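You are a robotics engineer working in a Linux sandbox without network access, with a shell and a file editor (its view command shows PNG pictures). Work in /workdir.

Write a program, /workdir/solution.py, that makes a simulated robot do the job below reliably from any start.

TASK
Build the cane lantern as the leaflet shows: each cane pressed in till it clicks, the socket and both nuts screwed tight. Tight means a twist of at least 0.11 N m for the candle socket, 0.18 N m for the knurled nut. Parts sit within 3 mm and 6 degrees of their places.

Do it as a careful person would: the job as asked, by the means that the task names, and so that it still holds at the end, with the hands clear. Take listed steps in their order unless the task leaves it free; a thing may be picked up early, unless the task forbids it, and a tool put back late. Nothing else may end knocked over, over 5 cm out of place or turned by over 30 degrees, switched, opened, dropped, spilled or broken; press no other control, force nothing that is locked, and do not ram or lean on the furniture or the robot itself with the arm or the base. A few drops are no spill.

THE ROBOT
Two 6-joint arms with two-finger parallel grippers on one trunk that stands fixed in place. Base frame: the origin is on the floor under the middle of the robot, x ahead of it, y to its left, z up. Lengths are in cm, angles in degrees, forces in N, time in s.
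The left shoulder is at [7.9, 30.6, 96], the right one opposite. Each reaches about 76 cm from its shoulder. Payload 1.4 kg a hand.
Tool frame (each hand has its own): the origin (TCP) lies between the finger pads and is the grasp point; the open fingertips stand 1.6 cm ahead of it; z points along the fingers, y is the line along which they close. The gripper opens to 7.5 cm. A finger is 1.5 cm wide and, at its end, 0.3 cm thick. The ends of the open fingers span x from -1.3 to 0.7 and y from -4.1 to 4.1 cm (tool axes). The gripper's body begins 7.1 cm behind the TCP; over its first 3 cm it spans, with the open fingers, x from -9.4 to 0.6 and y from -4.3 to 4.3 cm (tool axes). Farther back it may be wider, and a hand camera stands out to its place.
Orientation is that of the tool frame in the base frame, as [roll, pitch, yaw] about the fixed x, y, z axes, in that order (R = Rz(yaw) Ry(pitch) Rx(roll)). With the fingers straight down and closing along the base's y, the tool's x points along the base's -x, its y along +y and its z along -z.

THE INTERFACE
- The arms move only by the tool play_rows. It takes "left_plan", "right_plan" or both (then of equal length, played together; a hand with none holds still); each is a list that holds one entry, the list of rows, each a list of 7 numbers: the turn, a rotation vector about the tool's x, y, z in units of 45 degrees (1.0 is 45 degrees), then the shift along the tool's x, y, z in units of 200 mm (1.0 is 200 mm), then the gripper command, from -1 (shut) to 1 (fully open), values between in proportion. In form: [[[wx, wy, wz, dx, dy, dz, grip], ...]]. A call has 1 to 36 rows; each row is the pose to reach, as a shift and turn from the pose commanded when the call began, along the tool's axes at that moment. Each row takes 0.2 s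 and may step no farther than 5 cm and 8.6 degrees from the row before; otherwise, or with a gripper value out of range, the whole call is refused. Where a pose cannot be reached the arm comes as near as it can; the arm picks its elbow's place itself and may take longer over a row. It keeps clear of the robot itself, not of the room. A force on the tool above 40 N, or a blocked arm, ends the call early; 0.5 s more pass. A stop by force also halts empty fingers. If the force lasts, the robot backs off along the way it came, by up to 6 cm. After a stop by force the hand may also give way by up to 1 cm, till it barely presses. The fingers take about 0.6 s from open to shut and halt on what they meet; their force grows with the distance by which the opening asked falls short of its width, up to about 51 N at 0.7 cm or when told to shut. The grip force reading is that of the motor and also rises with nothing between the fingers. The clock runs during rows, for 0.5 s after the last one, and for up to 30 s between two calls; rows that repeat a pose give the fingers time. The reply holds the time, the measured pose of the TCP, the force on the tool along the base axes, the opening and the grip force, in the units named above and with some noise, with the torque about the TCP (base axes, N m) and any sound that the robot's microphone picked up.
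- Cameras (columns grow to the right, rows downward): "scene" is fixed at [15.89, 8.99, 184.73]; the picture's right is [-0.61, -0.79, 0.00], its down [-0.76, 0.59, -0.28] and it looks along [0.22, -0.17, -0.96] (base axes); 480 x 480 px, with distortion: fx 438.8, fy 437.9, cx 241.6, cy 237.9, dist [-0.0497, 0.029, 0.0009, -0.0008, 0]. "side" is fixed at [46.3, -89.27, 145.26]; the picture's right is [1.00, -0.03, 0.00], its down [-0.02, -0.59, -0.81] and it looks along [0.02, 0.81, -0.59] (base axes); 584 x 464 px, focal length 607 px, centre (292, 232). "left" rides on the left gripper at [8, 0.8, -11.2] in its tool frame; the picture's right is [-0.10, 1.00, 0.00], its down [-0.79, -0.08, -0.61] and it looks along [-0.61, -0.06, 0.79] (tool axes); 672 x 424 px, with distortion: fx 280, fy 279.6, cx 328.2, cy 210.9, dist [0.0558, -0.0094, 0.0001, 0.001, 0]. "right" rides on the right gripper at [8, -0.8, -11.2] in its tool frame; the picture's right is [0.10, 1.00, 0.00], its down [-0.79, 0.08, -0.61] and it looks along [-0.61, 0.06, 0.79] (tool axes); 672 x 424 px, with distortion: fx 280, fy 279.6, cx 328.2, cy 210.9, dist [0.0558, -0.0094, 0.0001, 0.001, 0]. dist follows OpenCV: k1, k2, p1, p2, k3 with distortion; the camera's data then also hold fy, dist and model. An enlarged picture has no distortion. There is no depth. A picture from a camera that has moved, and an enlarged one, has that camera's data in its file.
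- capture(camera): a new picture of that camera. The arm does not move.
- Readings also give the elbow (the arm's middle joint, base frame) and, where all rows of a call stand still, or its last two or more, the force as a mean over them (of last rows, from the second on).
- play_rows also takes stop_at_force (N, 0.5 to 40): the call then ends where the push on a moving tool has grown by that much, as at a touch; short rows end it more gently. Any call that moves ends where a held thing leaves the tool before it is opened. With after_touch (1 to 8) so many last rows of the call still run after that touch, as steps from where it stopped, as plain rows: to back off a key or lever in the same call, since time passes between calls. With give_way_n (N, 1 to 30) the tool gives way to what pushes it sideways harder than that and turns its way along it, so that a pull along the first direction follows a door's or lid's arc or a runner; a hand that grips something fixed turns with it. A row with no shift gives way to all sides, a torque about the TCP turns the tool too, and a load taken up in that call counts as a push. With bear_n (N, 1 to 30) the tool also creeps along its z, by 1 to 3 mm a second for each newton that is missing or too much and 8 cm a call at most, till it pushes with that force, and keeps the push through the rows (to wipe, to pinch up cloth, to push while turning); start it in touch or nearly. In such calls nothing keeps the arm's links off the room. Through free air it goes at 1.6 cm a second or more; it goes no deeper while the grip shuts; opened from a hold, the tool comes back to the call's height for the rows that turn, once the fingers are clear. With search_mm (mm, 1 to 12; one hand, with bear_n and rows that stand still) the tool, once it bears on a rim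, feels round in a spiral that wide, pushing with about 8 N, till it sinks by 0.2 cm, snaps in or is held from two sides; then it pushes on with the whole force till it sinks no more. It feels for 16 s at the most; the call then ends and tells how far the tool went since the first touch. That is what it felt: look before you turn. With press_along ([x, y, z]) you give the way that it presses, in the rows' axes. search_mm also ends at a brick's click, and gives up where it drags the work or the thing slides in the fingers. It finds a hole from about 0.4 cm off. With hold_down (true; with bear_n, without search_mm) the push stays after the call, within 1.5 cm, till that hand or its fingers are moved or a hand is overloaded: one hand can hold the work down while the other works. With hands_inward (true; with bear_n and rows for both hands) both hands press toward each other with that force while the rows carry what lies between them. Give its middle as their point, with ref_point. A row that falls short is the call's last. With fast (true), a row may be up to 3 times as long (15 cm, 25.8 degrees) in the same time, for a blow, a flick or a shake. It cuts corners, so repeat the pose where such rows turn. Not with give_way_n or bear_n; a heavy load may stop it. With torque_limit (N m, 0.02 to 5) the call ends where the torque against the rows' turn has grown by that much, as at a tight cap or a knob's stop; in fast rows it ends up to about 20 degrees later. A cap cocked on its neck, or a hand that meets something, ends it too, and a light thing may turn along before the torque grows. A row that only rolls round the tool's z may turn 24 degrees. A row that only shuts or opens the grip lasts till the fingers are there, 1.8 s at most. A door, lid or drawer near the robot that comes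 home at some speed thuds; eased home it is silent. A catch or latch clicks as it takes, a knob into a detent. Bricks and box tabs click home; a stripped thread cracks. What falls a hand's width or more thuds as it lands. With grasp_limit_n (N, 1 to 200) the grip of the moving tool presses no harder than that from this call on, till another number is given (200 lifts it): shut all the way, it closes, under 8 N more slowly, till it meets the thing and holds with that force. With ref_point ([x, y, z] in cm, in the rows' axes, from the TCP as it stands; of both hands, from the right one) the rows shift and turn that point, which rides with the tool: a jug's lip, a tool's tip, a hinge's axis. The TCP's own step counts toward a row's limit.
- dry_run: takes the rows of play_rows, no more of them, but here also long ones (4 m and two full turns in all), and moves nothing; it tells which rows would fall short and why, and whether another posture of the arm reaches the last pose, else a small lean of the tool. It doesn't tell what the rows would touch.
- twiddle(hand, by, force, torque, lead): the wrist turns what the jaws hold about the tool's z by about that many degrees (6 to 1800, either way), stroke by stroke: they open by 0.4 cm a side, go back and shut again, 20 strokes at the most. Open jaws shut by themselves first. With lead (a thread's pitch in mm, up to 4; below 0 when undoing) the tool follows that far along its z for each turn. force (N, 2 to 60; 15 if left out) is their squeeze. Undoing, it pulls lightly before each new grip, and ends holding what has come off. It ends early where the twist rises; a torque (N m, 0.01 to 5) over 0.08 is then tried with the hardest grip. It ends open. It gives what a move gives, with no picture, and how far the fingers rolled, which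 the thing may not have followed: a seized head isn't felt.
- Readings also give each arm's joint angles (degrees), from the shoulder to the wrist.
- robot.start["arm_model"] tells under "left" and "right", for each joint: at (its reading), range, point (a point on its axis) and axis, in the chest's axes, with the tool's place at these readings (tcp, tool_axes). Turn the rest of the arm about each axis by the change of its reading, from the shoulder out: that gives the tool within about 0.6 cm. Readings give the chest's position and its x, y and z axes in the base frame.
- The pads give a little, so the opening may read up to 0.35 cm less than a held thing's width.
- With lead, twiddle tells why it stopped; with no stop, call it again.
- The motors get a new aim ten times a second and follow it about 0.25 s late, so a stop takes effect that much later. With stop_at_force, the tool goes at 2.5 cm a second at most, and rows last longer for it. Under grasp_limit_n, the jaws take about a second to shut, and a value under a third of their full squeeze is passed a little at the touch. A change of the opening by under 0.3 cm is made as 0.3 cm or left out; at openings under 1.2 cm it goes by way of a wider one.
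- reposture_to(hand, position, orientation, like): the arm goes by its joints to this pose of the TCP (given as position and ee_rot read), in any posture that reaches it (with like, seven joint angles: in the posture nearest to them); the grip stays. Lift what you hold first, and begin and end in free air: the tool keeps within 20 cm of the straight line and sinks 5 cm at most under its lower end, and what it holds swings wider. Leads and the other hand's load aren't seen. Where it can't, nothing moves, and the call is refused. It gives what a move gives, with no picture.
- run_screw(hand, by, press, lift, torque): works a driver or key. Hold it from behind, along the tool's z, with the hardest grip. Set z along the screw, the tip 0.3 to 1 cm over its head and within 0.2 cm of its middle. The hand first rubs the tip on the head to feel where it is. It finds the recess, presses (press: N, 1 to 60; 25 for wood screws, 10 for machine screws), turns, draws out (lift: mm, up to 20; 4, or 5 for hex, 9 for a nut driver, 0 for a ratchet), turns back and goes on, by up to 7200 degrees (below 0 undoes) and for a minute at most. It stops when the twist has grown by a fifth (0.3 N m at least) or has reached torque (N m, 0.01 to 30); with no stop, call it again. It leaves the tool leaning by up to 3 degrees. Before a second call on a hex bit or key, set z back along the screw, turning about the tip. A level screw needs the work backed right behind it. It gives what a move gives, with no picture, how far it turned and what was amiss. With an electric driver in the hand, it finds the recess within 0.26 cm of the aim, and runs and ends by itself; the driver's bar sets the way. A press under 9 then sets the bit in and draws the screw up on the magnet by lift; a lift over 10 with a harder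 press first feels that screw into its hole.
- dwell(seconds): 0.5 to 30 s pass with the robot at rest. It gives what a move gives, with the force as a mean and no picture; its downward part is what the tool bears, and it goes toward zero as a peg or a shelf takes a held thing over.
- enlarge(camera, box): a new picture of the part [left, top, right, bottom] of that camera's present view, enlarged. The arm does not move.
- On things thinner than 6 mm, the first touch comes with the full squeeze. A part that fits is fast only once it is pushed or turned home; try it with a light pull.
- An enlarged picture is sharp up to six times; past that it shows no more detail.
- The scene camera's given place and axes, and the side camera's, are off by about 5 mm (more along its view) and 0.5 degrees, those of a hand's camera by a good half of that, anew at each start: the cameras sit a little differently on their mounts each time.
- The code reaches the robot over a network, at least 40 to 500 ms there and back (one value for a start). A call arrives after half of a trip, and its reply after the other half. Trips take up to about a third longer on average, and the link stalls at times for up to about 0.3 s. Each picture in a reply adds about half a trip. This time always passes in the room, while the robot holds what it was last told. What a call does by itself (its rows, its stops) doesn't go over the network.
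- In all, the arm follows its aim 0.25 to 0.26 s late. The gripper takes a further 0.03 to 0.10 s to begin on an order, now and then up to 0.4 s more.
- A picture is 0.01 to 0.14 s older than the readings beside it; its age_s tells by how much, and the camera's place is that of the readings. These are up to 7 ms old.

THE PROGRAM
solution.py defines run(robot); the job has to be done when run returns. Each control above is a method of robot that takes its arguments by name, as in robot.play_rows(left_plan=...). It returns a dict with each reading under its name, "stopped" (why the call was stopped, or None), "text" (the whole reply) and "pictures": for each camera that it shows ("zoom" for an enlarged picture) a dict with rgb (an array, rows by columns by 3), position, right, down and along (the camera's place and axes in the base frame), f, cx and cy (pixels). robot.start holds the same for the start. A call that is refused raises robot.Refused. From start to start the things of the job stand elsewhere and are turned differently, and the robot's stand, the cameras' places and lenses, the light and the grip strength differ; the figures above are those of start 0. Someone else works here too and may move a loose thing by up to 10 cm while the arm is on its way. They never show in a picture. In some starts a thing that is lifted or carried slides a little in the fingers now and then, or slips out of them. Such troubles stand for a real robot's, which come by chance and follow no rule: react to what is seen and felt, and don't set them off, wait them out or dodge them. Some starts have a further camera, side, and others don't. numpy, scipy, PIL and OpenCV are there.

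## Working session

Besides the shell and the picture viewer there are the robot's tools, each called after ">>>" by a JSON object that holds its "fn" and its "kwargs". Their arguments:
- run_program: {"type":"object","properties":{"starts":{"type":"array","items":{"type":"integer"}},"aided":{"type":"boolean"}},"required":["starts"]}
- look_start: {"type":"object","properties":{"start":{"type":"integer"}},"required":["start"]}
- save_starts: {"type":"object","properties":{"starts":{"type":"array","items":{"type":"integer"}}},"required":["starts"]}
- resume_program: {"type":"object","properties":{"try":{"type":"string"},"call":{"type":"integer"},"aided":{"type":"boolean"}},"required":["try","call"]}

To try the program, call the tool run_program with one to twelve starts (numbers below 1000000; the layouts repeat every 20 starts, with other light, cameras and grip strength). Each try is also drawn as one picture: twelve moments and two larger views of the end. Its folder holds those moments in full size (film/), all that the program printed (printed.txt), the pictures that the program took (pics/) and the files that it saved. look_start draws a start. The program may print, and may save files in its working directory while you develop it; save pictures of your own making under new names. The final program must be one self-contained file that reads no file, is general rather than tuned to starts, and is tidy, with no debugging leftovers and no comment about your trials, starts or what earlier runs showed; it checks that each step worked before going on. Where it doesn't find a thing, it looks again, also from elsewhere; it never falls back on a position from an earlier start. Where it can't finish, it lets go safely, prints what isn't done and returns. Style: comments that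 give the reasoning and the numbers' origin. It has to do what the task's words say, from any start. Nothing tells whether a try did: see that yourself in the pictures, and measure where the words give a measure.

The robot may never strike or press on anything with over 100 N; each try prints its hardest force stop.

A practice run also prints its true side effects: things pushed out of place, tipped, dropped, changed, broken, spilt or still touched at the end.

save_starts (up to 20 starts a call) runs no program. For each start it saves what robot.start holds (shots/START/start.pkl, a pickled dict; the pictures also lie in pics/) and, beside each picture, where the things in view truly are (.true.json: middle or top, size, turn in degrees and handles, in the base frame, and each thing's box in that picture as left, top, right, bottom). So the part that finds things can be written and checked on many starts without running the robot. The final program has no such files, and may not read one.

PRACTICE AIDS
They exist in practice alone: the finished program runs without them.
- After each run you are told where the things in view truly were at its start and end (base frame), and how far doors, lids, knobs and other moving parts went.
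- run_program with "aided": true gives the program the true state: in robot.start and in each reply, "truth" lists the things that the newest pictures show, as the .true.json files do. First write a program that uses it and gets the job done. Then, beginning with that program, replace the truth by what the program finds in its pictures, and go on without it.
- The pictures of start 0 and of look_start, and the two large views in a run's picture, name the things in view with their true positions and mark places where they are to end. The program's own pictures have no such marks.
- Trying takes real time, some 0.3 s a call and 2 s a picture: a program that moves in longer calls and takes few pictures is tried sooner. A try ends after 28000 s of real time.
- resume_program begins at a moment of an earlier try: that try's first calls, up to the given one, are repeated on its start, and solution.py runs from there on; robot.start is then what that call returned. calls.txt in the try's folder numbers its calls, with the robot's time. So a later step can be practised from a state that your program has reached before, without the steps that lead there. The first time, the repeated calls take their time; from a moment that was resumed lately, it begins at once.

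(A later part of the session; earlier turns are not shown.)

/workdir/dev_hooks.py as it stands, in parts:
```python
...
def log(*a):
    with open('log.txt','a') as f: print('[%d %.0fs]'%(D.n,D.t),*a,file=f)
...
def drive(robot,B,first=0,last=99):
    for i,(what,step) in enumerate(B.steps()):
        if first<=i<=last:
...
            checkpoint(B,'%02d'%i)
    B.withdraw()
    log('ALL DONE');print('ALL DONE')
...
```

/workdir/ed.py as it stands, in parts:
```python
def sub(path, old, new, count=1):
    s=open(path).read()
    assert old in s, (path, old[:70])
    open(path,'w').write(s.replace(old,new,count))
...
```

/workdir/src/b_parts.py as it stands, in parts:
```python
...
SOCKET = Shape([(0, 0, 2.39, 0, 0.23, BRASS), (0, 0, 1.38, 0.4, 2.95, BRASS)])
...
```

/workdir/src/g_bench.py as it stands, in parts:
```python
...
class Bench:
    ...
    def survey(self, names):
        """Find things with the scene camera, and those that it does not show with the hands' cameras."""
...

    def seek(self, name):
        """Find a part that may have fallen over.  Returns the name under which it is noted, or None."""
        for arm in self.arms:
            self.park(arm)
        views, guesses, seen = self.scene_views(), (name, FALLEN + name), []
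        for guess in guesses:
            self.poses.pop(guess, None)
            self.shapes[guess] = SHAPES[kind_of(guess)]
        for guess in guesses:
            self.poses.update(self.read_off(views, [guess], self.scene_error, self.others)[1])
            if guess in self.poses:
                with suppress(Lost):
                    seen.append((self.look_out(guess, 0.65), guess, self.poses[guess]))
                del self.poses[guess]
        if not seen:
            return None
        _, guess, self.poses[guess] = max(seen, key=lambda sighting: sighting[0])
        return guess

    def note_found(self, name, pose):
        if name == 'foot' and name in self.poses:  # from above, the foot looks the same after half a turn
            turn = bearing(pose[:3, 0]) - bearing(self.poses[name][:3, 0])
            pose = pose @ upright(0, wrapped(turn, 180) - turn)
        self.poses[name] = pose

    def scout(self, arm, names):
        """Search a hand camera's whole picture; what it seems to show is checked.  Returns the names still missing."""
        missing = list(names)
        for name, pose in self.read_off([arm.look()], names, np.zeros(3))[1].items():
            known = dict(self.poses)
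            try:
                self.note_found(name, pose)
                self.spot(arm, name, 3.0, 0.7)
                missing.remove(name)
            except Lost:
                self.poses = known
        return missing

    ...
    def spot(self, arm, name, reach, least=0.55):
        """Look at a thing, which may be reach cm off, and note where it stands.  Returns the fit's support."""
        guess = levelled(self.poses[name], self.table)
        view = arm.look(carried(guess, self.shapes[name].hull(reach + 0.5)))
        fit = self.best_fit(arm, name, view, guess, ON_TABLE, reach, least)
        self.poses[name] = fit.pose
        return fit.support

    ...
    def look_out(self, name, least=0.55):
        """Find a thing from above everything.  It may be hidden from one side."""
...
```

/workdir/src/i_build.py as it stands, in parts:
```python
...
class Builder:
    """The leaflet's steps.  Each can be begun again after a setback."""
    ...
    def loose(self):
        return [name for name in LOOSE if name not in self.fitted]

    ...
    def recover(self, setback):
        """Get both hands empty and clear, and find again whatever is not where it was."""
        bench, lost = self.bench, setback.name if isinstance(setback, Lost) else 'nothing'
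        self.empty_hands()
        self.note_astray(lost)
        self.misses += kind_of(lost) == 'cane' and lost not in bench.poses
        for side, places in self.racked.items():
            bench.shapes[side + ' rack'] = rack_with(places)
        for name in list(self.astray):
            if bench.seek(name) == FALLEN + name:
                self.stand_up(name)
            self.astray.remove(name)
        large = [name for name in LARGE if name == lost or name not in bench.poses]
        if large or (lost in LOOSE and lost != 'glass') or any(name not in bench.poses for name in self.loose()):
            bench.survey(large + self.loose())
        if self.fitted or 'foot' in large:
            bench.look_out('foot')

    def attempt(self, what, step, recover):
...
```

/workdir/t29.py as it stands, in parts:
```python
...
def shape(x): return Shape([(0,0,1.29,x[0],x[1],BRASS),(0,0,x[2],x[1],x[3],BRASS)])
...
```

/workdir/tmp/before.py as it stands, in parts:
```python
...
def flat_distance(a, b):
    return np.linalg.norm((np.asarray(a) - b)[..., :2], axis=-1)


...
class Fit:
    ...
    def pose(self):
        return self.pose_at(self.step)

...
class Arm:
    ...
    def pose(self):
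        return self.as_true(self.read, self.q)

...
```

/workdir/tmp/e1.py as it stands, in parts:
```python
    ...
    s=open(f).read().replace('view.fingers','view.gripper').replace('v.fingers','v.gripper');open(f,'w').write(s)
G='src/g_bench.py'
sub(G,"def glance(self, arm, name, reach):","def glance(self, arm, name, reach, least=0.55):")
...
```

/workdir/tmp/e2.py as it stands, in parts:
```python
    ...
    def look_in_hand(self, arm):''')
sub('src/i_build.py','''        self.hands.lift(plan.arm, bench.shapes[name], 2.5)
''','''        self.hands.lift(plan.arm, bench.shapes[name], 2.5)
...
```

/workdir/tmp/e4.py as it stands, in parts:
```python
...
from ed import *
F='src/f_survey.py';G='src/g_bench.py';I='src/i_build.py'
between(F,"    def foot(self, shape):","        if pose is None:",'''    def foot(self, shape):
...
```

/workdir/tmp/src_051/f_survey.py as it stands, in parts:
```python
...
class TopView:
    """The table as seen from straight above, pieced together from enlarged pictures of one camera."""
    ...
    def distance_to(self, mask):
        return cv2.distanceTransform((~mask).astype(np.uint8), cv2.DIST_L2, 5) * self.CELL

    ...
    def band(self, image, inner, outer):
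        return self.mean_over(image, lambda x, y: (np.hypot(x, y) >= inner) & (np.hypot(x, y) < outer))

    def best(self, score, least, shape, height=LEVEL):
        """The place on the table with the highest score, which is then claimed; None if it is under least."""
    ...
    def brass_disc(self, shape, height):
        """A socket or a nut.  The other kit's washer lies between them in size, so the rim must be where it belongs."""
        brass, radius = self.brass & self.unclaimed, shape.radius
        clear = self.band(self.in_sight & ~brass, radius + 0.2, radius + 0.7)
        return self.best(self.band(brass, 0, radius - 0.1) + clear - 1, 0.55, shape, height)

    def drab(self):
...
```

```bash
cd /workdir && cat src/b_parts.py && sed -n 1,200p src/h_hands.py
```

```text
# ---------------------------------------------------------------- the parts

# Pictures are turned into three tones (see tones_of).  A material is the mix of them that steps down by about 1
# from a part to what lies behind it.
WOOD = (1.2, 0.0, 0.0)
BRASS = (0.0, 4.0, 0.0)
WAX = (4.0, 0.0, 0.7)
PANE = (-1.0, 35.0, 0.0)
SHADE = (0.0, 0.0, -1.5)
NOTHING = (0.0, 0.0, 0.0)


class Shape:
    """A part as upright barrels (x, y, radius, bottom, top, material) and holes (x, y, radius, z, material).

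    The origin is the middle of its underside.  Screens are barrels that hide edges but are not fitted.  A rack
    also has a wooden block (length, width, height).  A fallen part has its upright shape and that one's pose (laid).
    """

    def __init__(self, barrels=(), holes=(), screens=(), block=None, laid=None):
        self.barrels, self.holes, self.screens = list(barrels), list(holes), list(screens)
        self.block, self.laid = block, laid

    def __add__(self, other):
        return Shape(self.barrels + other.barrels, self.holes + other.holes, self.screens + other.screens,
                     self.block, self.laid)

    def at(self, offset):
        x, y, z = offset
        shifted = [[(a + x, b + y, r, low + z, high + z, m) for a, b, r, low, high, m in group]
                   for group in (self.barrels, self.screens)]
        return Shape(shifted[0], [(a + x, b + y, r, h + z, m) for a, b, r, h, m in self.holes], shifted[1])

    def as_screen(self):
        return Shape(screens=self.barrels + self.screens)

    def fallen(self):
        """This barrel on its side, foot toward +x.  For the room that it takes, it is a row of upright ones."""
        _, _, radius, low, high, material = self.barrels[0]
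        half = (low + high) / 2
        row = [(x, 0, radius, 0, 2 * radius, material) for x in np.linspace(radius / 2 - half, half - radius / 2, 9)]
        return Shape(row, laid=(self, frame([half, 0, radius], rot([0, -90, 0]))))

    @property
    def solids(self):
        return self.barrels or self.screens  # an empty rack has only its block

    @property
    def radius(self):
        return max(np.hypot(x, y) + r for x, y, r, *_ in self.solids)

    @property
    def height(self):
        return max(barrel[4] for barrel in self.solids)

    def hull(self, margin, levels=2):
        """Points round the part, with a margin, less than a cane's width apart."""
        return np.vstack([[x, y, z] + (r + margin) * toward(np.linspace(0, 360, max(12, int(8 * r)), endpoint=False))
                          for x, y, r, low, high, _ in self.solids for z in np.linspace(low, high, levels)])


# Sizes were measured in enlarged pictures.  Foot and ring share 14 stations; the posts stand at 0 and 7.
PLATE_RADIUS, RING_BORE, STATION_RADIUS = 7.8, 4.6, 6.2
FOOT_TOP, STUD_TOP, RING_HEIGHT, POST_SHOULDER, POST_TOP = 1.8, 2.62, 1.4, 7.6, 10.0
CANE_RADIUS, CANE_LENGTH, CANE_SEAT = 0.45, 8.2, 0.6  # a cane ends as high above the table in rack and foot
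RACK_TOP, RACK_PITCH, RACK_SIZE = 2.55, 3.8, (23.8, 3.0)
STATION_ANGLES = np.arange(14) * 360 / 14
STATIONS = STATION_RADIUS * toward(STATION_ANGLES)
POSTS = (0, 7)
HOLES = [k for k in range(14) if k not in POSTS]

# The outlines end where the chamfers begin, a little short of the faces.
POST = Shape([(0, 0, 0.64, FOOT_TOP, POST_SHOULDER, BRASS), (0, 0, 0.39, POST_SHOULDER, POST_TOP - 0.05, BRASS)])
POST_ENDS = STATIONS[list(POSTS), None] + np.linspace(9.2, 9.8, 7)[:, None] * UP  # brass, with or without ring and nuts
PLATE = Shape([(0, 0, 7.78, 0.2, FOOT_TOP - 0.15, WOOD)], screens=[(0, 0, 0.4, FOOT_TOP, STUD_TOP, BRASS)])
BARE_FOOT = PLATE + POST.at(STATIONS[0]) + POST.at(STATIONS[7])
FOOT_HOLE = Shape(holes=[(0, 0, 0.45, FOOT_TOP - 0.05, SHADE)])
FOOT = sum((FOOT_HOLE.at(STATIONS[k]) for k in HOLES), BARE_FOOT)
RING = Shape([(0, 0, 7.78, 0.1, RING_HEIGHT - 0.1, WOOD)],
             [(x, y, 0.49, RING_HEIGHT - 0.15, SHADE) for x, y, _ in STATIONS])
RING_WALL = Shape(screens=[(x, y, 1.65, 0, RING_HEIGHT, WOOD)
                           for x, y, _ in STATION_RADIUS * toward(np.arange(0, 360, 12))])
CANE = Shape([(0, 0, CANE_RADIUS, 0.22, CANE_LENGTH - 0.22, WOOD)])
SOCKET = Shape([(0, 0, 2.39, 0, 0.23, BRASS), (0, 0, 1.38, 0.4, 2.95, BRASS)])
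CANDLE = Shape([(0, 0, 1.1, 0, 3.35, WAX)])
GLASS = Shape([(0, 0, 2.78, 0, 7.6, PANE)])
NUT = Shape([(0, 0, 1.27, 0.1, 1.2, BRASS), (0, 0, 0.7, 1.2, 1.65, BRASS)])

RACK_PLACES = np.array([[(k - 2.5) * RACK_PITCH, 0, CANE_SEAT] for k in range(6)])


def rack_with(places):
    """A rack with canes in these of its six places.  For what it hides, its block is a row of screens."""
    block = Shape(screens=[(x, 0, 1.6, 0, RACK_TOP, WOOD) for x in np.linspace(-10.6, 10.6, 15)],
                  block=(*RACK_SIZE, RACK_TOP))
    empty = Shape(holes=[(0, 0, 0.48, RACK_TOP - CANE_SEAT, SHADE)])
    return sum(((CANE if k in places else empty).at(place) for k, place in enumerate(RACK_PLACES)), block)


FULL_RACK = rack_with(range(6))
FALLEN = 'fallen-'
SHAPES = {'foot': FOOT, 'ring': RING, 'socket': SOCKET, 'candle': CANDLE, 'glass': GLASS, 'nut': NUT, 'cane': CANE,
          FALLEN + 'cane': CANE.fallen(), FALLEN + 'glass': GLASS.fallen()}

# How a part is taken: the height of the fingertips on it, its width there, the opening that clears it, the squeeze
# and its weight (N); where it is pinched, from which headings, and the turn after which it looks the same.
# The foot is carried by a post and the ring by its wall, both with the pads across the lever of their weight.
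Grasp = namedtuple('Grasp', 'tip width opening force weight pinch headings period', defaults=[np.zeros(3), (0,), 0])
GRASPS = {'foot': Grasp(5.6, 1.3, 3.2, 200, 4.0, STATIONS[0], (90, 65, 115, -90, -65, -115), 180),
          'ring': Grasp(0.3, 3.2, 4.6, 200, 1.0, STATIONS[0], (90, -90), 360 / 14),
          'socket': Grasp(1.3, 2.8, 4.2, 30, 0.8), 'candle': Grasp(2.2, 2.2, 3.8, 15, 0.1),
          'glass': Grasp(5.4, 5.6, 7.5, 15, 0.8), 'nut': Grasp(0.45, 2.6, 4.0, 30, 0.5),
          'cane': Grasp(6.5, 0.9, 2.2, 200, 0.0),
          FALLEN + 'cane': Grasp(0.0, 0.9, 2.6, 200, 0.0, np.array([-2.2, 0, 0]), (0,), 180),
          FALLEN + 'glass': Grasp(1.4, 5.6, 7.5, 15, 0.8, np.array([-0.8, 0, 0]), (0,), 180)}

# How a part goes onto the lantern: its seat's height over the table, how far above that it would land on a miss
# (mouth), and how far above it a light push leaves it once it has gone in (rest).  The slanting view of a hand's
# camera puts the seat a little too near, by ahead.  twist is the least that the task calls tight, in N m.
Fitting = namedtuple('Fitting', 'seat mouth rest ahead twist', defaults=[0.1, 0])
FITTINGS = {'socket': Fitting(FOOT_TOP, STUD_TOP - FOOT_TOP, 0.37, 0.17, 0.11),
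            'candle': Fitting(FOOT_TOP + 1.45, 1.55, 0.0), 'glass': Fitting(FOOT_TOP, 0.4, 0.0),
            'cane': Fitting(CANE_SEAT, FOOT_TOP - CANE_SEAT, 0.1),
            'ring': Fitting(POST_SHOULDER, POST_TOP - POST_SHOULDER, 0.0, 0.04),
            'nut': Fitting(POST_SHOULDER + RING_HEIGHT, 1.0, 0.75, 0.04, 0.18)}
INTO_RACK = Fitting(CANE_SEAT, RACK_TOP - CANE_SEAT, 0.0)


def kind_of(name):
    return name.split()[0]


def grasp_of(name):
    return GRASPS[kind_of(name)]


# ---------------------------------------------------------------- choosing how to hold a part

# Leaning forward reaches farther, but sees and steers less well.
LEANS = (0, 10, 20, 30, 38, 45, 50, 53, 55, 57, 60, 66, 72)
Plan = namedtuple('Plan', 'cost arm take put angle')  # take and put are poses of the hand; angle is a stroke from put


class Planner:
    """Weighs the ways in which a hand can get at a part: by reach, room and a free line of sight."""

    def __init__(self, bench):
        self.bench = bench
        self.caution = 0  # the setbacks in the present step; each one makes plans keep farther from the arms' limits

    def cost(self, arm, hand, opening, barrels, rise, spare):
        """What it costs to have the hand at this pose and to come and go by way of the pose rise above it.

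        It must have reach to spare, and should have a little over a centimetre, the error of a look from afar.
        """
        def reaches(farther):
            shift = rise * UP + farther * toward(bearing(pinch - arm.shoulder))
            return arm.slack(nudged(hand, np.r_[shift, 0, 0, 0])) >= 0

        pinch = carried(hand, PINCH)
        roll = wrapped(heading_of(hand) - bearing(pinch - arm.shoulder))
        if abs(roll) > 112:
            return np.inf
        slack = arm.slack(hand)
        if slack < 0 or ((stretched := not reaches(1.2 + 0.7 * self.caution)) and not reaches(spare)):
            return np.inf
        points = np.vstack([hand_points(opening), hand_points(round(opening - 1.3, 1))])
        bulk = carried(hand, points)
        beside = barrels[flat_distance(barrels[:, :3], pinch) > barrels[:, 2]]
        around = beside[beside[:, 4] > bulk[:, 2].min()]
        way = [hand] + self.bench.climb(arm, raised(hand, rise), self.bench.headroom(), points)[:-1]
        room = min(min(clearance(carried(T, points), around) for T in way),
                   bulk[points[:, 2] < -5, 2].min() - self.bench.table)
        if room < 0.2:
            return np.inf
        eye = carried(raised(hand, rise), arm.seat[:3, 3])
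        below = pinch - np.linspace(0, min(pinch[2] - self.bench.table - 0.5, 6), 5)[:, None] * UP
        sight = hidden(eye, below, around) + hidden(eye, beyond(eye, below, self.bench.table), beside)
        return 3 * stretched + (max(0, 18 - slack) / 9) ** 2 + abs(roll) / 75 + 2 * max(0, 1.3 - room) ** 2 + sight

    def ways(self, arm, name, pose, hold, rise):
        """The costs and hand poses of one hold on a part at pose, for each turn at which the part looks the same."""
        grasp = grasp_of(name)
        here = name in self.bench.poses and flat_distance(self.bench.poses[name][:3, 3], pose[:3, 3]) < 0.1
        barrels = self.bench.barrels([] if here else [name], near=pose[:3, 3])
        hands = [pose @ upright(0, yaw) @ hold for yaw in np.arange(0, 359, grasp.period or 7.5)]
        swing = bearing(pose[:3, 3] - arm.shoulder)
        hands.sort(key=lambda hand: wrapped(heading_of(hand) - swing))
        spare = 0 if here else 1  # feeling about for a seat takes the hand that much farther out
        return [(self.cost(arm, hand, grasp.opening, barrels, rise, spare), hand) for hand in hands]

    def best_way(self, *how):
        return *min(self.ways(*how), key=lambda way: way[0]), 0

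    def stroke(self, worth, *how):
        """The best arc for screwing, clockwise from above: its cost, the hand at its start, and its angle.  An
        arc of `worth` degrees costs 1 for being no longer."""
        ways, best = self.ways(*how), (np.inf, None, 0)
        for first, last in product(range(len(ways)), repeat=2):
            if 5 <= first - last <= 18:
                angle = 7.5 * (first - last)
                cost = max(way[0] for way in ways[last:first + 1]) + worth / angle
                best = min(best, (cost, ways[first][1], angle), key=lambda arc: arc[0])
        return best

    @staticmethod
    def holds(name, lean, slant=0):
        """Hand poses in the part's frame, a little higher if the camera would otherwise come down on the table.
        A slant tips the hand sideways, round a part that lies along x."""
        grasp = grasp_of(name)
        tips = frame(grasp.pinch + grasp.tip * UP, rot([slant, 0, 0]))
        holds = [tips @ pinching(np.zeros(3), heading, lean) for heading in grasp.headings]
        return [raised(T, np.clip(0.3 - carried(T, hand_points(grasp.opening))[:, 2].min(), 0, 0.45)) for T in holds]

    def plan(self, name, start, end, leans=LEANS[:6], arms=None, worth=0, slant=0):
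        """The cheapest way to bring a part from one pose to another, or None.  It has to stay upright, so the
        hand leans alike at both.  With no start, only the end counts; with worth, a stroke follows there."""
        best, rise = Plan(np.inf, None, None, None, 0), rise_over(name)
        for lean, arm in product(leans, arms or self.bench.arms):
            for hold in self.holds(name, lean, slant) if lean_cost(lean) < best.cost else ():
                take = (0, None) if start is None else self.best_way(arm, name, start, hold, rise)
                if take[0] + lean_cost(lean) < best.cost:
                    how = arm, name, end, hold, rise
                    put = self.stroke(worth, *how) if worth else self.best_way(*how)
                    best = min(best, Plan(take[0] + put[0] + lean_cost(lean), arm, take[1], *put[1:]),
                               key=lambda p: p.cost)
        return best if best.arm else None

    def free_places(self, radius, without, gap):
        """Places on the table where a thing of this radius has a gap to all else."""
        top = self.bench.top_view
        inside = (top.distance_to(~top.top | ~top.likely) > radius + 1.5) & (np.abs(top.grid[..., 1]) < 50)
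        places = top.along_ray(top.grid[::4, ::4][inside[::4, ::4]], 0) - self.bench.scene_error
        places[:, 2] = self.bench.table
        barrels = self.bench.barrels(without)
        return places[(flat_distance(places[:, None], barrels[:, :3]) - barrels[:, 2]).min(1) > radius + gap]


def lean_cost(lean):
    return (lean / 22) ** 2


def rise_over(name):
    """How far above its grip the hand has to be for the fingertips to clear the part."""
    return SHAPES[kind_of(name)].height - grasp_of(name).tip + 2


# ---------------------------------------------------------------- taking and putting

class Hands:
    """The motions that all steps are made of.  A hand pose that is planned on a thing goes along with it."""

    def __init__(self, bench):
        self.bench = bench

    def approach(self, arm, name, marker, hand):
        """Hover over a part, look at the thing that marks its place, and come down with the fingers open."""
        bench, grasp, rise = self.bench, grasp_of(name), rise_over(name)
        planned = levelled(bench.poses[marker], bench.table)
        bench.travel(arm, raised(hand, rise), grasp.opening)
        bench.glance(arm, marker, 1.5)
        moved = bench.poses[marker] @ inv(planned) @ hand
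        if flat_distance(moved[:3, 3], hand[:3, 3]) > 1.5:
            raise Setback('the %s has shifted, so its grasp is planned anew' % marker)
        turn = rot((heading_of(moved) - heading_of(hand)) * UP)
        hand = frame(moved[:3, 3], turn @ hand[:3, :3]) @ frame([0, -arm.middle, 0])
        # The part may be farther off than it looked from afar; a little more lean makes up for that.
        leaning = (hand @ frame(PINCH, rot([0, -more, 0])) @ frame(-PINCH) for more in (0, 2, 4, 6))
        hand = max(leaning, key=lambda T: min(arm.slack(raised(T, rise)), 0))
        if arm.slack(raised(hand, rise)) < -3:
            raise Setback('the %s is too far off for this grasp' % name)
        arm.move(raised(hand, rise), speed=3)
        arm.name = name
        for height in [h for h in (2.0, 1.0, 0.4) if h < rise]:
            arm.steer(raised(hand, height))
        arm.settle(hand, 0.2, 0.25)
        if grasp.tip == 0:  # so low a part is only caught with the fingertips on the table
            self.feel_down(arm, hand, 0, -1.2)
            arm.steer(arm.pose, learn=False)

    @staticmethod
    def has_hold(arm):
        return -0.5 < arm.width - grasp_of(arm.name).width < 0.3

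    def close_on(self, arm, pose):
        """Shut the fingers on a part at pose.  They draw it into their middle plane."""
        arm.grip(0, grasp_of(arm.name).force)
        if not self.has_hold(arm):
            raise Lost(arm.name)
        arm.origin, arm.held = (arm.pose, pose), inv(arm.pose) @ pose
        arm.held[1, 3] += arm.middle - self.pinch_in_hand(arm)[1]

    @staticmethod
    def pinch_in_hand(arm):
        grasp = grasp_of(arm.name)
        pinches = [carried(arm.held @ upright(0, yaw), grasp.pinch + grasp.tip * UP)
                   for yaw in np.arange(0, 359, grasp.period or 360)]
        return min(pinches, key=lambda point: np.linalg.norm(point - PINCH))

    @staticmethod
    def lift(arm, shape, height):
        arm.load, arm.weight = shape, grasp_of(arm.name).weight
        arm.move(*arm.way_up(arm.pose, height), speed=4)

    def draw_in(self, arm):
        """Bring a far load as near as there is room before it goes higher, so that it is in reach if it drops."""
        goal, barrels = arm.pose, self.bench.barrels()
        while flat_distance(goal[:3, 3], arm.shoulder) > 58:
            nearer = nudged(goal, np.r_[toward(bearing(arm.shoulder - goal[:3, 3])), 0, 0, 0])
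            before, after = (clearance(carried(T, arm.bulk()), barrels) for T in (goal, nearer))
            if after <= min(before, 1.5):
                break
            goal = nearer
        if flat_distance(goal[:3, 3], arm.pose[:3, 3]) > 1.5:
            arm.move(goal, speed=8)

    def look_in_hand(self, arm):
        """Measure how the load sits in the fingers, with a wider search if it seems to have slid.  Only the part
        of its outline that has bare table behind it is trusted."""
        guess, about = arm.pose @ arm.held, arm.pose @ frame(PINCH)
        view = arm.look(carried(guess, arm.load.hull(1.5)))
        shape = arm.load + self.bench.screens_round(levelled(guess, guess[2, 3]), material=arm.load.barrels[0][5])
        fit, wide = Fit(view, shape, guess, IN_HAND, 0.5, about), Fit(view, shape, guess, SLID, 1.5, about)
        if wide.support > max(fit.support + 0.1, 0.7):
            fit = wide
        if fit.support > 0.55:
            arm.held = inv(arm.pose) @ fit.pose
        if fit.support > 0.7 and not grasp_of(arm.name).period:
            arm.middle += 0.5 * (self.pinch_in_hand(arm)[1] - arm.middle)
        return fit.support

    @staticmethod
    def holding_at(arm, hand, place):
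        """The pose nearest to hand that has the load stand at place, or at a turn of it that looks the same."""
```

```bash
cd /workdir && cat ed.py && cat mk.sh && grep -n "def flat_distance" -A4 src/a_geom.py && cat x11.py && cat dev_hooks.py && grep -n "class Lost" -A8 src/*.py
```

```text
def sub(path, old, new, count=1):
    s=open(path).read()
    assert old in s, (path, old[:70])
    open(path,'w').write(s.replace(old,new,count))
def between(path, a, b, new):
    s=open(path).read(); i=s.index(a); j=s.index(b,i) if b else len(s)
    open(path,'w').write(s[:i]+new+s[j:])
#!/bin/bash
# mk.sh [dev script]: build solution.py
cd /workdir; cat src/[a-z]_*.py > solution.py
[ -n "$1" ] && cat dev_hooks.py $1 >> solution.py
python3 -c "import ast;ast.parse(open('solution.py').read())" && wc -l solution.py
96:def flat_distance(a, b):
97-    return np.linalg.norm((np.asarray(a) - b)[..., :2], axis=-1)
98-
99-
100-def hand_pose(position, heading, lean=0.0):
@dev_run
def run(robot):
    drive(robot,Builder(robot))

# ======================================================= DEV HOOKS
import pickle,base64,time,sys,traceback
np.set_printoptions(precision=2,suppress=True,linewidth=200)
class D: n=0;pic=0;plays=[];t=0;truth=None;ck=0;save=True
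def tilt_of(T): return np.degrees(np.arccos(np.clip(T[2, 2], -1, 1)))
def log(*a):
    with open('log.txt','a') as f: print('[%d %.0fs]'%(D.n,D.t),*a,file=f)
def fm(T): return '%s yaw %.1f tilt %.1f'%(T[:3,3],bearing(T[:3,0]),tilt_of(T))
class Spy:
    def __init__(s,r): s.r=r;s.start=r.start;s.Refused=r.Refused
    def __getattr__(s,k):
        def call(**kw):
            rep=getattr(s.r,k)(**kw);D.n+=1;D.t=rep.get('time',D.t);D.truth=rep.get('truth',D.truth)
            extra={a:b for a,b in rep.items() if not a.startswith(('left_','right_','chest')) and a not in('time','text','pictures','truth') and b is not None and 'joints allow' not in a and k not in('enlarge','capture')}
            if extra: log('  ',k,extra)
            return rep
        return call
def overlay(fit):
    im=fit.view.rgb[...,::-1].copy()
    for c in fit.view.gripper:
        p=fit.view.project(c);cv2.polylines(im,[np.int32(p[ConvexHull(p).vertices])],True,(255,128,0),1)
    if hasattr(fit,'on_edge'):
      for p,o in zip(fit.pixels,fit.on_edge): cv2.circle(im,tuple(np.int32(p*16)),12,(0,255,0) if o else (0,0,255),-1,cv2.LINE_AA,4)
    return im
_fi=Fit.__init__
def _fit(s,view,shape,*a,**k):
    _fi(s,view,shape,*a,**k);D.pic+=1;nm='f%04d_%d.jpg'%(D.n,D.pic)
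    log('   fit',nm,'r%.1f'%shape.radius,'sup %.2f n %d'%(s.support,s.count),'step',s.step)
    if D.save: cv2.imwrite(nm,overlay(s),[cv2.IMWRITE_JPEG_QUALITY,80])
Fit.__init__=_fit
_pl=Arm.play
def _play(s,commands,*a,**k):
    q0=s.q.copy();r=_pl(s,commands,*a,**k)
    D.plays.append((s.side,D.n,q0,[s.solve(c)[0] for c in commands[-4:]],s.solve(s.read)[0],s.q.copy(),k));return r
Arm.play=_play
def shot(robot,cam,pts,name):
    v=View(robot.start0['pictures'][cam]) if hasattr(robot,'start0') and 0 else D.cams.get(cam)
    if v is None: return
    p=robot.enlarge(camera=cam,box=v.box_round(pts))['pictures']['zoom'];cv2.imwrite('s%04d_%s.jpg'%(D.n,name),p['rgb'][...,::-1])
def checkpoint(obj,name):
    import io
    class P(pickle.Pickler):
        def persistent_id(s,o): return 'robot' if isinstance(o,Spy) else None
        def reducer_override(s,o):
            if type(o).__name__ in CLS and not isinstance(o,type): return (dict,(),None,None,iter([('__cls',type(o).__name__),('__d',{k:v for k,v in o.__dict__.items() if k not in('_tones','warm','green','light')})]))
            return NotImplemented
    b=io.BytesIO();P(b).dump((obj,D.n,D.cams));import zlib;open('ck_%s.pkl'%name,'wb').write(zlib.compress(b.getvalue(),1));log('CHECKPOINT',name,'call',D.n)
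CLS=('Bench','Arm','Shape','View','TopView','Builder','Grasp','Hold','Calibration','Hands','Planner')
def restore(robot,path):
    import io,zlib
    class U(pickle.Unpickler):
        def persistent_load(s,i): return robot
    memo={}
    def fix(o):
        if id(o) in memo: return memo[id(o)]
        if isinstance(o,dict) and '__cls' in o:
            c=globals()[o['__cls']];n=c.__new__(c);memo[id(o)]=n;n.__dict__.update({k:fix(v) for k,v in o['__d'].items()})
            if c is View:n._tones=None
            if c is Shape: n.__dict__.setdefault('block',None);n.__dict__.setdefault('laid',None)
            return n
        if isinstance(o,dict): return {k:fix(v) for k,v in o.items()}
        if isinstance(o,(list,tuple)): return type(o)(fix(v) for v in o)
        return o
    raw=U(io.BytesIO(zlib.decompress(open(path,'rb').read()))).load();obj,D.n,D.cams=fix(raw);return obj
def dev_run(body):
    def run(robot):
        spy=Spy(robot);D.cams={c:View(p) for c,p in robot.start.get('pictures',{}).items() if c in('scene','side')};D.truth=robot.start.get('truth')
        try: body(spy)
        except Exception: log(traceback.format_exc())
        pickle.dump(D.plays,open('plays.pkl','wb'))
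    return run
def tr(name):
    for t in D.truth or []:
        if t['name']==name: return {k:v for k,v in t.items() if k not in('name','box','size','foot_top_z')}
def sync(h,robot,n):
    D.n=n
    for a in h.arms: a.take_readings(robot.start);a.command=a.read.copy();a.opening=a.width;a.load=None
def ty(n): return (tr(n) or {}).get('yaw')

def _wrap(cls,name,before=None,after=None):
    f=getattr(cls,name);static=isinstance(cls.__dict__[name],staticmethod)
    def g(*a,**k):
        if before: log(name+'>',*before(*a,**k))
        r=f(*a,**k)
        if after: log('  '+name,*after(r,*a,**k))
        return r
    setattr(cls,name,staticmethod(g) if static else g)
TN={'foot':'lantern foot','ring':'lantern ring','socket':'candle socket','candle':'short candle','glass':'lantern glass','cane':'lantern cane','nut':'knurled nut'}
def tnear(name,p):
    c=[t for t in D.truth or [] if t['name']==TN.get(kind_of(name).replace(FALLEN,''),name)]
    if not c: return ''
    t=min(c,key=lambda t:flat_distance(t['centre'],p));return 'TRUE %s z%s yaw %s tilt %s'%(t['centre'][:2],t['foot_top_z'],t['yaw'],t['tilt'])
def _miss(arm,goal): return gap_to(goal@arm.tip,arm.pose@arm.tip)
_wrap(Arm,'steer',after=lambda r,s,goal,**k:('z %.2f'%(goal@s.tip)[2,3],'miss',_miss(s,goal)))
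_wrap(Arm,'press',after=lambda r,s,goal,F:(F,'z %.2f'%(goal@s.tip)[2,3],'miss',_miss(s,goal),'F',s.reply[s.side+'_contact_force']))
_wrap(Arm,'grip',after=lambda r,s,*a:(a,'width',s.width))
_wrap(Bench,'spot',after=lambda r,s,arm,name,*a:(name,fm(s.poses[name]),tnear(name,s.poses[name][:3,3])))
_wrap(Hands,'look_in_hand',after=lambda r,s,arm,*a:(arm.name,'sup %.2f'%r,fm(arm.pose@arm.held),'pinch',s.pinch_in_hand(arm),'mid %.2f'%arm.middle,tnear(arm.name,arm.pose[:3,3])))
_wrap(Hands,'approach',before=lambda s,arm,name,marker,hand:(arm.side,name,hand[:3,3],'heading %.0f lean %.0f'%(heading_of(hand),180-tilt_of(hand))))
_wrap(Hands,'lower_into',before=lambda s,arm,marker,hand,*a:(arm.side,arm.name,hand[:3,3],'heading %.0f lean %.0f'%(heading_of(hand),180-tilt_of(hand))),after=lambda r,s,arm,*a:('height %.2f'%s.height_over(arm,r),))
_wrap(Hands,'turn',after=lambda r,arm,hand,a,b,**k:('z %.2f'%carried(arm.pose,PINCH)[2],'%.0f-%.0f'%(a,b),k.get('press',''),'lag %.1f'%wrapped(heading_of(arm.pose)-heading_of(hand)+b),'off',carried(arm.pose,PINCH)-carried(hand,PINCH),'M %.2f'%arm.twist))
def drive(robot,B,first=0,last=99):
    for i,(what,step) in enumerate(B.steps()):
        if first<=i<=last:
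            log('=== STEP',i,what);D.save=i>0;r=B.attempt(what,step,B.recover)
            if r: log('GAVE UP',i,what,r);print('GAVE UP',i,what,r);B.attempt('withdraw',B.withdraw,lambda _:None);return
            checkpoint(B,'%02d'%i)
    B.withdraw()
    log('ALL DONE');print('ALL DONE')
def resume(robot,run,step):
    B=restore(robot,glob.glob('/workdir/runs/%s*/ck_%02d.pkl'%(run,step))[0])
    B.__dict__.setdefault('astray',set());B.__dict__.setdefault('misses',0)
    for s in B.racked: B.bench.shapes[s+' rack']=rack_with(B.racked[s])
    for n in LOOSE: B.bench.shapes[n]=SHAPES[kind_of(n)]
    for n,s in list(B.fitted.items()): B.note_fitted(n,s)
    return B
import glob

def peek(arm,name):
    p=carried(arm.pose,PINCH);arm.look(p+np.array([[.3,.3,.3],[-.3,-.3,-.3],[.3,-.3,0],[-.3,.3,0]])*2)
    f=tr('lantern foot') or {};post=''
    if f: post=np.array(f['centre'][:2])+6.2*toward(np.array([0,180])+f['yaw'])[:,:2]
    log('   PEEK',tnear(name,p),'posts',str(post).replace('\n',''),'est',(arm.pose@arm.held)[:3,3] if arm.held is not None else '')

def things():
    return '; '.join('%s %s z%s y%s t%s'%(t['name'].split()[-1],t['centre'][:2],t['foot_top_z'][0],t['yaw'],t['tilt']) for t in D.truth or [] if 'cane' not in t['name'] or t['tilt']>5 or abs(t['foot_top_z'][0]-74.6)>.3)
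_wrap(Builder,'recover',before=lambda s,e:('SETBACK',repr(e),[(a.side,a.name,a.width,a.reply['stopped']) for a in s.arms],''.join(l.split(', in ')[1].split()[0]+'>' for l in traceback.format_tb(e.__traceback__) if ', in g' not in l)))
_wrap(Bench,'scene_views',after=lambda r,s:())
_rd=Bench.read_off
def _read_off(s,views,names,error,others=()):
    if s.top_view is not None and D.truth: s.robot.capture(camera='scene');log('  TRUTH',things())
    r=_rd(s,views,names,error,others);log('  found',{k:(round(float(T[0,3]),1),round(float(T[1,3]),1)) for k,T in r[1].items()});return r
Bench.read_off=_read_off
_wrap(Calibration,'discord',after=lambda r,s:('%.1f'%r,len(s.sightings)))
_wrap(Hands,'sink',after=lambda r,s,arm,*a:(arm.name,'%.2f'%r))
_sm=Hands.sound_mouth
def _sound(s,arm,*a):
    h=arm.held.copy();_sm(s,arm,*a);log('  sounded',arm.name,(arm.held-h)[:3,3])
Hands.sound_mouth=_sound
_lg=Hands.let_go
def _let_go(s,arm):
    name=arm.name;_lg(s,arm);b=s.bench
    if 'foot' in b.poses and flat_distance(arm.pose[:3,3],b.poses['foot'][:3,3])<9 and name!='foot':
        v=arm.look(carried(b.poses['foot'],FOOT.hull(1)));t=[x for x in D.truth or [] if flat_distance(x['centre'],arm.pose[:3,3])<12]
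        pickle.dump((name,cv2.imencode('.jpg',v.rgb,[1,95])[1],v.pose,v.f,v.centre,v.gripper,b.poses['foot'],t),open('after_%04d.pkl'%D.n,'wb'));log('  after',name,tnear(name,carried(arm.pose,PINCH)),tnear('foot',arm.pose[:3,3]))
Hands.let_go=_let_go

_wrap(Bench,'seek',after=lambda r,s,name:(name,'->',r))
_wrap(Bench,'stand_off',after=lambda r,s,arm,near,m:('shift',(r-near)[:3,3],'low %.1f'%(carried(r,arm.bulk())[:,2].min()-s.table)))
_wrap(Builder,'stand_up',before=lambda s,n:(n,),after=lambda r,s,n:(n,fm(s.bench.poses[n])))
_wrap(Builder,'lay_out',before=lambda s,n:(n,))
_mv=Arm.move
def _move(s,*g,**k):
    if s.load is not None and len(g)>1: log('   carry',s.name,'top %.1f'%(max(carried(T,s.bulk())[:,2].min() for T in g)-74),'to',g[-1][:2,3])
    return _mv(s,*g,**k)
Arm.move=_move
_wrap(Builder,'lay_down',before=lambda s,a:(a.name,),after=lambda r,s,a:(a.name,a.pose[:3,3],a.reply.get('heard')))
src/a_geom.py:24:class Lost(Setback):
src/a_geom.py-25-    """A thing is not where it was last seen, so the whole table has to be looked over."""
src/a_geom.py-26-
src/a_geom.py-27-    def __init__(self, name):
src/a_geom.py-28-        super().__init__('the %s is not where it was' % name)
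src/a_geom.py-29-        self.name = name
src/a_geom.py-30-
src/a_geom.py-31-
src/a_geom.py-32-# ---------------------------------------------------------------- geometry
```

```bash
cd /workdir && diff -r src tmp/src_051 && python3 - <<'E'
from ed import *
sub('src/f_survey.py','''        """A socket or a nut.  The other kit's washer lies between them in size, so the rim must be where it belongs."""
        brass, radius = self.brass & self.unclaimed, shape.radius
''','''        """A socket or a nut.  The other kit's washer lies between them in size, so the rim must be where it belongs.
        Glare bleaches brass, so pale, bright cells within a flange's width of it count too."""
        glare = (self.warm > 0.15) & (self.light > 0.15) & (self.distance_to(self.brass) < 1.2)
        brass, radius = (self.brass | glare) & self.unclaimed, shape.radius
''')
sub('src/g_bench.py','''            known = dict(self.poses)
            try:
                self.note_found(name, pose)
                self.spot(arm, name, 3.0, 0.7)
                missing.remove(name)
            except Lost:
                self.poses = known
''','''            known = dict(self.poses), self.others
            try:
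                self.note_found(name, pose)
                # The scene camera may have seen it without telling what it is; then it would hide itself.
                self.others = [b for b in self.others if flat_distance(b[:3], pose[:3, 3]) > self.shapes[name].radius + 2]
                self.spot(arm, name, 3.0, 0.7)
                missing.remove(name)
            except Lost:
                self.poses, self.others = known
''')
sub('src/g_bench.py','''                self.others = [b for b in self.others if flat_distance(b[:3], pose[:3, 3]) > self.shapes[name].radius + 2]
''','''                self.others = [b for b in self.others if flat_distance(b[:3], pose[:3, 3]) > radius + 2]
''')
sub('src/g_bench.py','''            known = dict(self.poses), self.others
''','''            known, radius = (dict(self.poses), self.others), self.shapes[name].radius
''')
sub('src/g_bench.py','''    def seek(self, name):
''','''    def confirm(self, name):
        """Look closely at what a survey has found.  If it is something else, search on with that ruled out."""
        with suppress(Lost):
            self.look_out(name)
            return
        self.poses['stranger'], self.shapes['stranger'] = self.poses.pop(name), self.shapes[name]
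        try:
            self.survey([name])
            self.look_out(name, 0.7)
        finally:
            del self.poses['stranger']
        self.survey([])  # so that the stranger is kept clear of like the other things

    def seek(self, name):
''')
sub('src/i_build.py','''            bench.survey(large + self.loose())
''','''            bench.survey(large + self.loose())
            if lost in self.loose():
                bench.confirm(lost)
''')
E
cat > x30.py <<'E'
# The glare cure is switched off, to try the safety net.  On an odd start number the scene camera is blind to the socket.
_bd=TopView.brass_disc
def _old(self,shape,height):
    brass,radius=self.brass&self.unclaimed,shape.radius
    clear=self.band(self.in_sight&~brass,radius+0.2,radius+0.7)
    return self.best(self.band(brass,0,radius-0.1)+clear-1,LEAST if shape is SOCKET and self.eye[2]>150 else 0.55,shape,height)
TopView.brass_disc=_old
LEAST=0.55
@dev_run
def run(robot):
    B=Builder(robot);drive(robot,B,0,2);log('others',len(B.bench.others),list(B.bench.poses))
E
sed 's/^LEAST=0.55/LEAST=0.7/' x30.py > x31.py; bash mk.sh x30.py
```

```text
2337 solution.py
```

>>> {"fn": "run_program", "kwargs": {"starts": [150]}}

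```text
start 150: the program ran to its end; ended at 419 s after 207 calls; force stops 0; side effects: none; picture: runs/052_start150/film.png
truly, at the start (base frame, cm): lantern foot middle [52.7, -12.8, 79.0], turned -30.0 degrees; short candle middle [67.4, -29.6, 75.9], turned 67.0 degrees; lantern glass middle [61.9, 3.6, 77.8], turned -151.0 degrees; lantern ring middle [42.7, 10.0, 74.7], turned 96.0 degrees; candle socket middle [31.7, -17.9, 75.5], turned 70.0 degrees; lantern cane middle [34.5, 23.0, 78.7], turned -90.0 degrees; lantern cane middle [38.3, 23.0, 78.7], turned -90.0 degrees; lantern cane middle [42.1, 23.0, 78.7], turned -90.0 degrees; lantern cane middle [45.9, 23.0, 78.7], turned -90.0 degrees; lantern cane middle [49.7, 23.0, 78.7], turned -90.0 degrees; lantern cane middle [53.5, 23.0, 78.7], turned -90.0 degrees; lantern cane middle [34.5, -39.0, 78.7], turned -90.0 degrees; lantern cane middle [38.3, -39.0, 78.7], turned -90.0 degrees; lantern cane middle [42.1, -39.0, 78.7], turned -90.0 degrees; lantern cane middle [45.9, -39.0, 78.7], turned -90.0 degrees; lantern cane middle [49.7, -39.0, 78.7], turned -90.0 degrees
truly, at the end (base frame, cm): lantern foot middle [35.2, 4.0, 79.0], turned 0.0 degrees; short candle middle [67.4, -29.6, 75.9], turned 67.0 degrees; lantern glass middle [61.9, 3.6, 77.8], turned -151.0 degrees; lantern ring middle [67.0, 27.2, 74.7], turned 96.0 degrees; candle socket middle [35.2, 4.0, 77.7], turned 107.0 degrees; lantern cane middle [34.5, 23.0, 78.7], turned -90.0 degrees; lantern cane middle [38.3, 23.0, 78.7], turned -90.0 degrees; lantern cane middle [42.1, 23.0, 78.7], turned -90.0 degrees; lantern cane middle [45.9, 23.0, 78.7], turned -90.0 degrees; lantern cane middle [49.7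, 23.0, 78.7], turned -90.0 degrees; lantern cane middle [53.5, 23.0, 78.7], turned -90.0 degrees; lantern cane middle [34.5, -39.0, 78.7], turned -90.0 degrees; lantern cane middle [38.3, -39.0, 78.7], turned -90.0 degrees; lantern cane middle [42.1, -39.0, 78.7], turned -90.0 degrees; lantern cane middle [45.9, -39.0, 78.7], turned -90.0 degrees; lantern cane middle [49.7, -39.0, 78.7], turned -90.0 degrees
Setback at starting the socket: the socket is not where it was.
ALL DONE
```

```bash
cd /workdir && grep -n "found\|SETBACK\|others\|spot socket" runs/052_start150/log.txt | cut -c1-220; bash mk.sh x31.py
```

```text
3:[11 8s]   found {'left rack': (43.8, 22.0), 'right rack': (43.8, -39.2), 'foot': (52.3, -13.2), 'ring': (42.3, 9.4), 'socket': (34.8, 52.7), 'nut 1': (38.3, -16.7), 'nut 2': (41.6, 28.7), 'candle': (67.1, -29.3), 'glas
113:[121 292s] recover> SETBACK Lost('the socket is not where it was') [('right', None, 3.24, None), ('left', None, 4.61, None)] attempt>fit>fetch>look_out>
115:[131 296s]   found {'ring': (67.2, 27.1), 'socket': (35.5, 53.2), 'nut 1': (39.1, -16.2), 'nut 2': (42.3, 29.3), 'candle': (67.8, -28.7), 'glass': (62.3, 3.8)}
123:[145 313s]   found {'socket': (32.3, -17.9)}
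125:[147 324s]   spot socket [ 32.16 -17.68  73.96] yaw -0.0 tilt 0.0 
127:[157 331s]   found {}
129:[159 341s]   spot socket [ 32.19 -17.74  73.97] yaw -0.0 tilt 0.0 
132:[162 351s]   spot socket [ 32.32 -17.68  73.9 ] yaw -0.0 tilt 0.1 
186:[207 419s] others 273 ['left rack', 'right rack', 'nut 1', 'nut 2', 'candle', 'glass', 'ring', 'foot']
2337 solution.py
```

>>> {"fn": "run_program", "kwargs": {"starts": [150]}}

```text
start 150: the program ran to its end; ended at 436 s after 218 calls; force stops 0; side effects: none; picture: runs/053_start150/film.png
truly, at the start (base frame, cm): lantern foot middle [52.7, -12.8, 79.0], turned -30.0 degrees; short candle middle [67.4, -29.6, 75.9], turned 67.0 degrees; lantern glass middle [61.9, 3.6, 77.8], turned -151.0 degrees; lantern ring middle [42.7, 10.0, 74.7], turned 96.0 degrees; candle socket middle [31.7, -17.9, 75.5], turned 70.0 degrees; lantern cane middle [34.5, 23.0, 78.7], turned -90.0 degrees; lantern cane middle [38.3, 23.0, 78.7], turned -90.0 degrees; lantern cane middle [42.1, 23.0, 78.7], turned -90.0 degrees; lantern cane middle [45.9, 23.0, 78.7], turned -90.0 degrees; lantern cane middle [49.7, 23.0, 78.7], turned -90.0 degrees; lantern cane middle [53.5, 23.0, 78.7], turned -90.0 degrees; lantern cane middle [34.5, -39.0, 78.7], turned -90.0 degrees; lantern cane middle [38.3, -39.0, 78.7], turned -90.0 degrees; lantern cane middle [42.1, -39.0, 78.7], turned -90.0 degrees; lantern cane middle [45.9, -39.0, 78.7], turned -90.0 degrees; lantern cane middle [49.7, -39.0, 78.7], turned -90.0 degrees
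truly, at the end (base frame, cm): lantern foot middle [35.2, 3.9, 79.0], turned 0.0 degrees; short candle middle [67.4, -29.6, 75.9], turned 67.0 degrees; lantern glass middle [61.9, 3.6, 77.8], turned -151.0 degrees; lantern ring middle [67.1, 27.2, 74.7], turned 96.0 degrees; candle socket middle [35.2, 3.9, 77.7], turned 107.0 degrees; lantern cane middle [34.5, 23.0, 78.7], turned -90.0 degrees; lantern cane middle [38.3, 23.0, 78.7], turned -90.0 degrees; lantern cane middle [42.1, 23.0, 78.7], turned -90.0 degrees; lantern cane middle [45.9, 23.0, 78.7], turned -90.0 degrees; lantern cane middle [49.7, 23.0, 78.7], turned -90.0 degrees; lantern cane middle [53.5, 23.0, 78.7], turned -90.0 degrees; lantern cane middle [34.5, -39.0, 78.7], turned -90.0 degrees; lantern cane middle [38.3, -39.0, 78.7], turned -90.0 degrees; lantern cane middle [42.1, -39.0, 78.7], turned -90.0 degrees; lantern cane middle [45.9, -39.0, 78.7], turned -90.0 degrees; lantern cane middle [49.7, -39.0, 78.7], turned -90.0 degrees
Setback at starting the socket: the socket is not where it was.
ALL DONE
```

```bash
cd /workdir; grep -n "found\|SETBACK\|others\|spot socket" runs/053_start150/log.txt | cut -c1-220; sed -n 120,140p runs/053_start150/log.txt | cut -c1-170; bash mk.sh; md5sum solution.py; awk 'length>120' solution.py | wc -l; python3 -m pyflakes solution.py 2>&1 | head; rm -rf tmp/src_054; cp -r src tmp/src_054; diff -r tmp/src_051 src
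```

```text
3:[11 8s]   found {'left rack': (43.8, 22.0), 'right rack': (43.8, -39.2), 'foot': (52.3, -13.2), 'ring': (42.3, 9.4), 'socket': (34.8, 52.7), 'nut 1': (38.3, -16.7), 'nut 2': (41.6, 28.7), 'candle': (67.1, -29.3), 'glas
113:[121 295s] recover> SETBACK Lost('the socket is not where it was') [('right', None, 3.24, None), ('left', None, 4.61, None)] attempt>fit>fetch>look_out>
115:[131 298s]   found {'ring': (67.5, 27.1), 'socket': (35.5, 53.2), 'nut 1': (39.1, -16.1), 'nut 2': (42.3, 29.3), 'candle': (67.8, -28.7), 'glass': (62.3, 3.8)}
123:[145 316s]   found {}
124:[147 324s]   found {'socket': (32.1, -17.7)}
126:[148 324s]   spot socket [ 32.42 -17.68  73.84] yaw 0.0 tilt 0.2 
128:[150 329s]   spot socket [ 32.17 -17.59  73.96] yaw -0.0 tilt 0.0 
130:[160 336s]   found {}
132:[162 346s]   spot socket [ 32.16 -17.64  74.  ] yaw -0.0 tilt 0.0 
135:[165 356s]   spot socket [ 32.36 -17.65  73.91] yaw -0.0 tilt 0.1 
198:[218 436s] others 275 ['left rack', 'right rack', 'nut 1', 'nut 2', 'candle', 'glass', 'ring', 'foot']
[135 313s]    fit f0135_76.jpg r2.4 sup 0.23 n 52 step [-1.46 -0.68  0.01  0.   -0.03  0.  ]
[135 313s]    fit f0135_77.jpg r2.4 sup 0.40 n 55 step [ 0.26  1.41  0.09  0.02 -0.02 -0.  ]
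[145 316s]   scene_views
[145 316s]   found {}
[147 324s]   found {'socket': (32.1, -17.7)}
[148 324s]    fit f0148_78.jpg r2.4 sup 1.00 n 70 step [ 0.34  0.05 -0.17  0.06 -0.15  0.  ]
[148 324s]   spot socket [ 32.42 -17.68  73.84] yaw 0.0 tilt 0.2 
[150 329s]    fit f0150_79.jpg r2.4 sup 1.00 n 69 step [-0.25  0.08 -0.04 -0.02 -0.04 -0.  ]
[150 329s]   spot socket [ 32.17 -17.59  73.96] yaw -0.0 tilt 0.0 
[160 336s]   scene_views
[160 336s]   found {}
[162 346s]    fit f0162_80.jpg r2.4 sup 1.00 n 73 step [-0.01 -0.04 -0.01 -0.01 -0.03 -0.  ]
[162 346s]   spot socket [ 32.16 -17.64  74.  ] yaw -0.0 tilt 0.0 
[162 346s] approach> right socket [ 32.16 -17.64  76.91] heading 22 lean 0
[165 356s]    fit f0165_81.jpg r2.4 sup 1.00 n 72 step [ 0.21 -0.02 -0.09  0.06 -0.13 -0.  ]
[165 356s]   spot socket [ 32.36 -17.65  73.91] yaw -0.0 tilt 0.1 
[167 360s]   steer z 77.81 miss [-0.01  0.05 -0.18  0.09 -0.19  0.03]
[168 361s]   steer z 76.81 miss [ 0.07  0.07 -0.12  0.12 -0.28  0.04]
[169 362s]   steer z 76.21 miss [ 0.07  0.07  0.05  0.09 -0.18  0.04]
[170 363s]   steer z 75.81 miss [ 0.07  0.01 -0.03  0.09 -0.19  0.04]
[171 365s]   grip (0, 30) width 2.78
2168 solution.py
bb32b8d561ee637266246d9ef9edf148  solution.py
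0
python3.13: No module named pyflakes
diff -r tmp/src_051/f_survey.py src/f_survey.py
120,121c120,123
<         """A socket or a nut.  The other kit's washer lies between them in size, so the rim must be where it belongs."""
<         brass, radius = self.brass & self.unclaimed, shape.radius
---
>         """A socket or a nut.  The other kit's washer lies between them in size, so the rim must be where it belongs.
>         Glare bleaches brass, so pale, bright cells within a flange's width of it count too."""
>         glare = (self.warm > 0.15) & (self.light > 0.15) & (self.distance_to(self.brass) < 1.2)
>         brass, radius = (self.brass | glare) & self.unclaimed, shape.radius
diff -r tmp/src_051/g_bench.py src/g_bench.py
147a148,160
>     def confirm(self, name):
>         """Look closely at what a survey has found.  If it is something else, search on with that ruled out."""
>         with suppress(Lost):
>             self.look_out(name)
>             return
>         self.poses['stranger'], self.shapes['stranger'] = self.poses.pop(name), self.shapes[name]
>         try:
>             self.survey([name])
>             self.look_out(name, 0.7)
>         finally:
>             del self.poses['stranger']
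>         self.survey([])  # so that the stranger is kept clear of like the other things
> 
177c190
<             known = dict(self.poses)
---
>             known, radius = (dict(self.poses), self.others), self.shapes[name].radius
179a193,194
>                 # The scene camera may have seen it without telling what it is; then it would hide itself.
>                 self.others = [b for b in self.others if flat_distance(b[:3], pose[:3, 3]) > radius + 2]
183c198
<                 self.poses = known
---
>                 self.poses, self.others = known
diff -r tmp/src_051/i_build.py src/i_build.py
375a376,377
>             if lost in self.loose():
>                 bench.confirm(lost)
```

```bash
cd /workdir && ls runs/051_start140/film | tr '\n' ' '; python3 -c "
from PIL import Image
import glob
for f in sorted(glob.glob('runs/051_start140/film/*.png'))[-4:]: print(f,Image.open(f).size)
print(Image.open('runs/051_start140/film.png').size)"
```

```text
00_0s.png 01_55s.png 02_151s.png 03_244s.png 04_474s.png 05_729s.png 06_998s.png 07_1230s.png 08_1680s.png 09_2068s.png 10_2681s.png 11_2905s.png runs/051_start140/film/08_1680s.png (640, 400)
runs/051_start140/film/09_2068s.png (640, 400)
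runs/051_start140/film/10_2681s.png (640, 400)
runs/051_start140/film/11_2905s.png (640, 400)
(1280, 1000)
```

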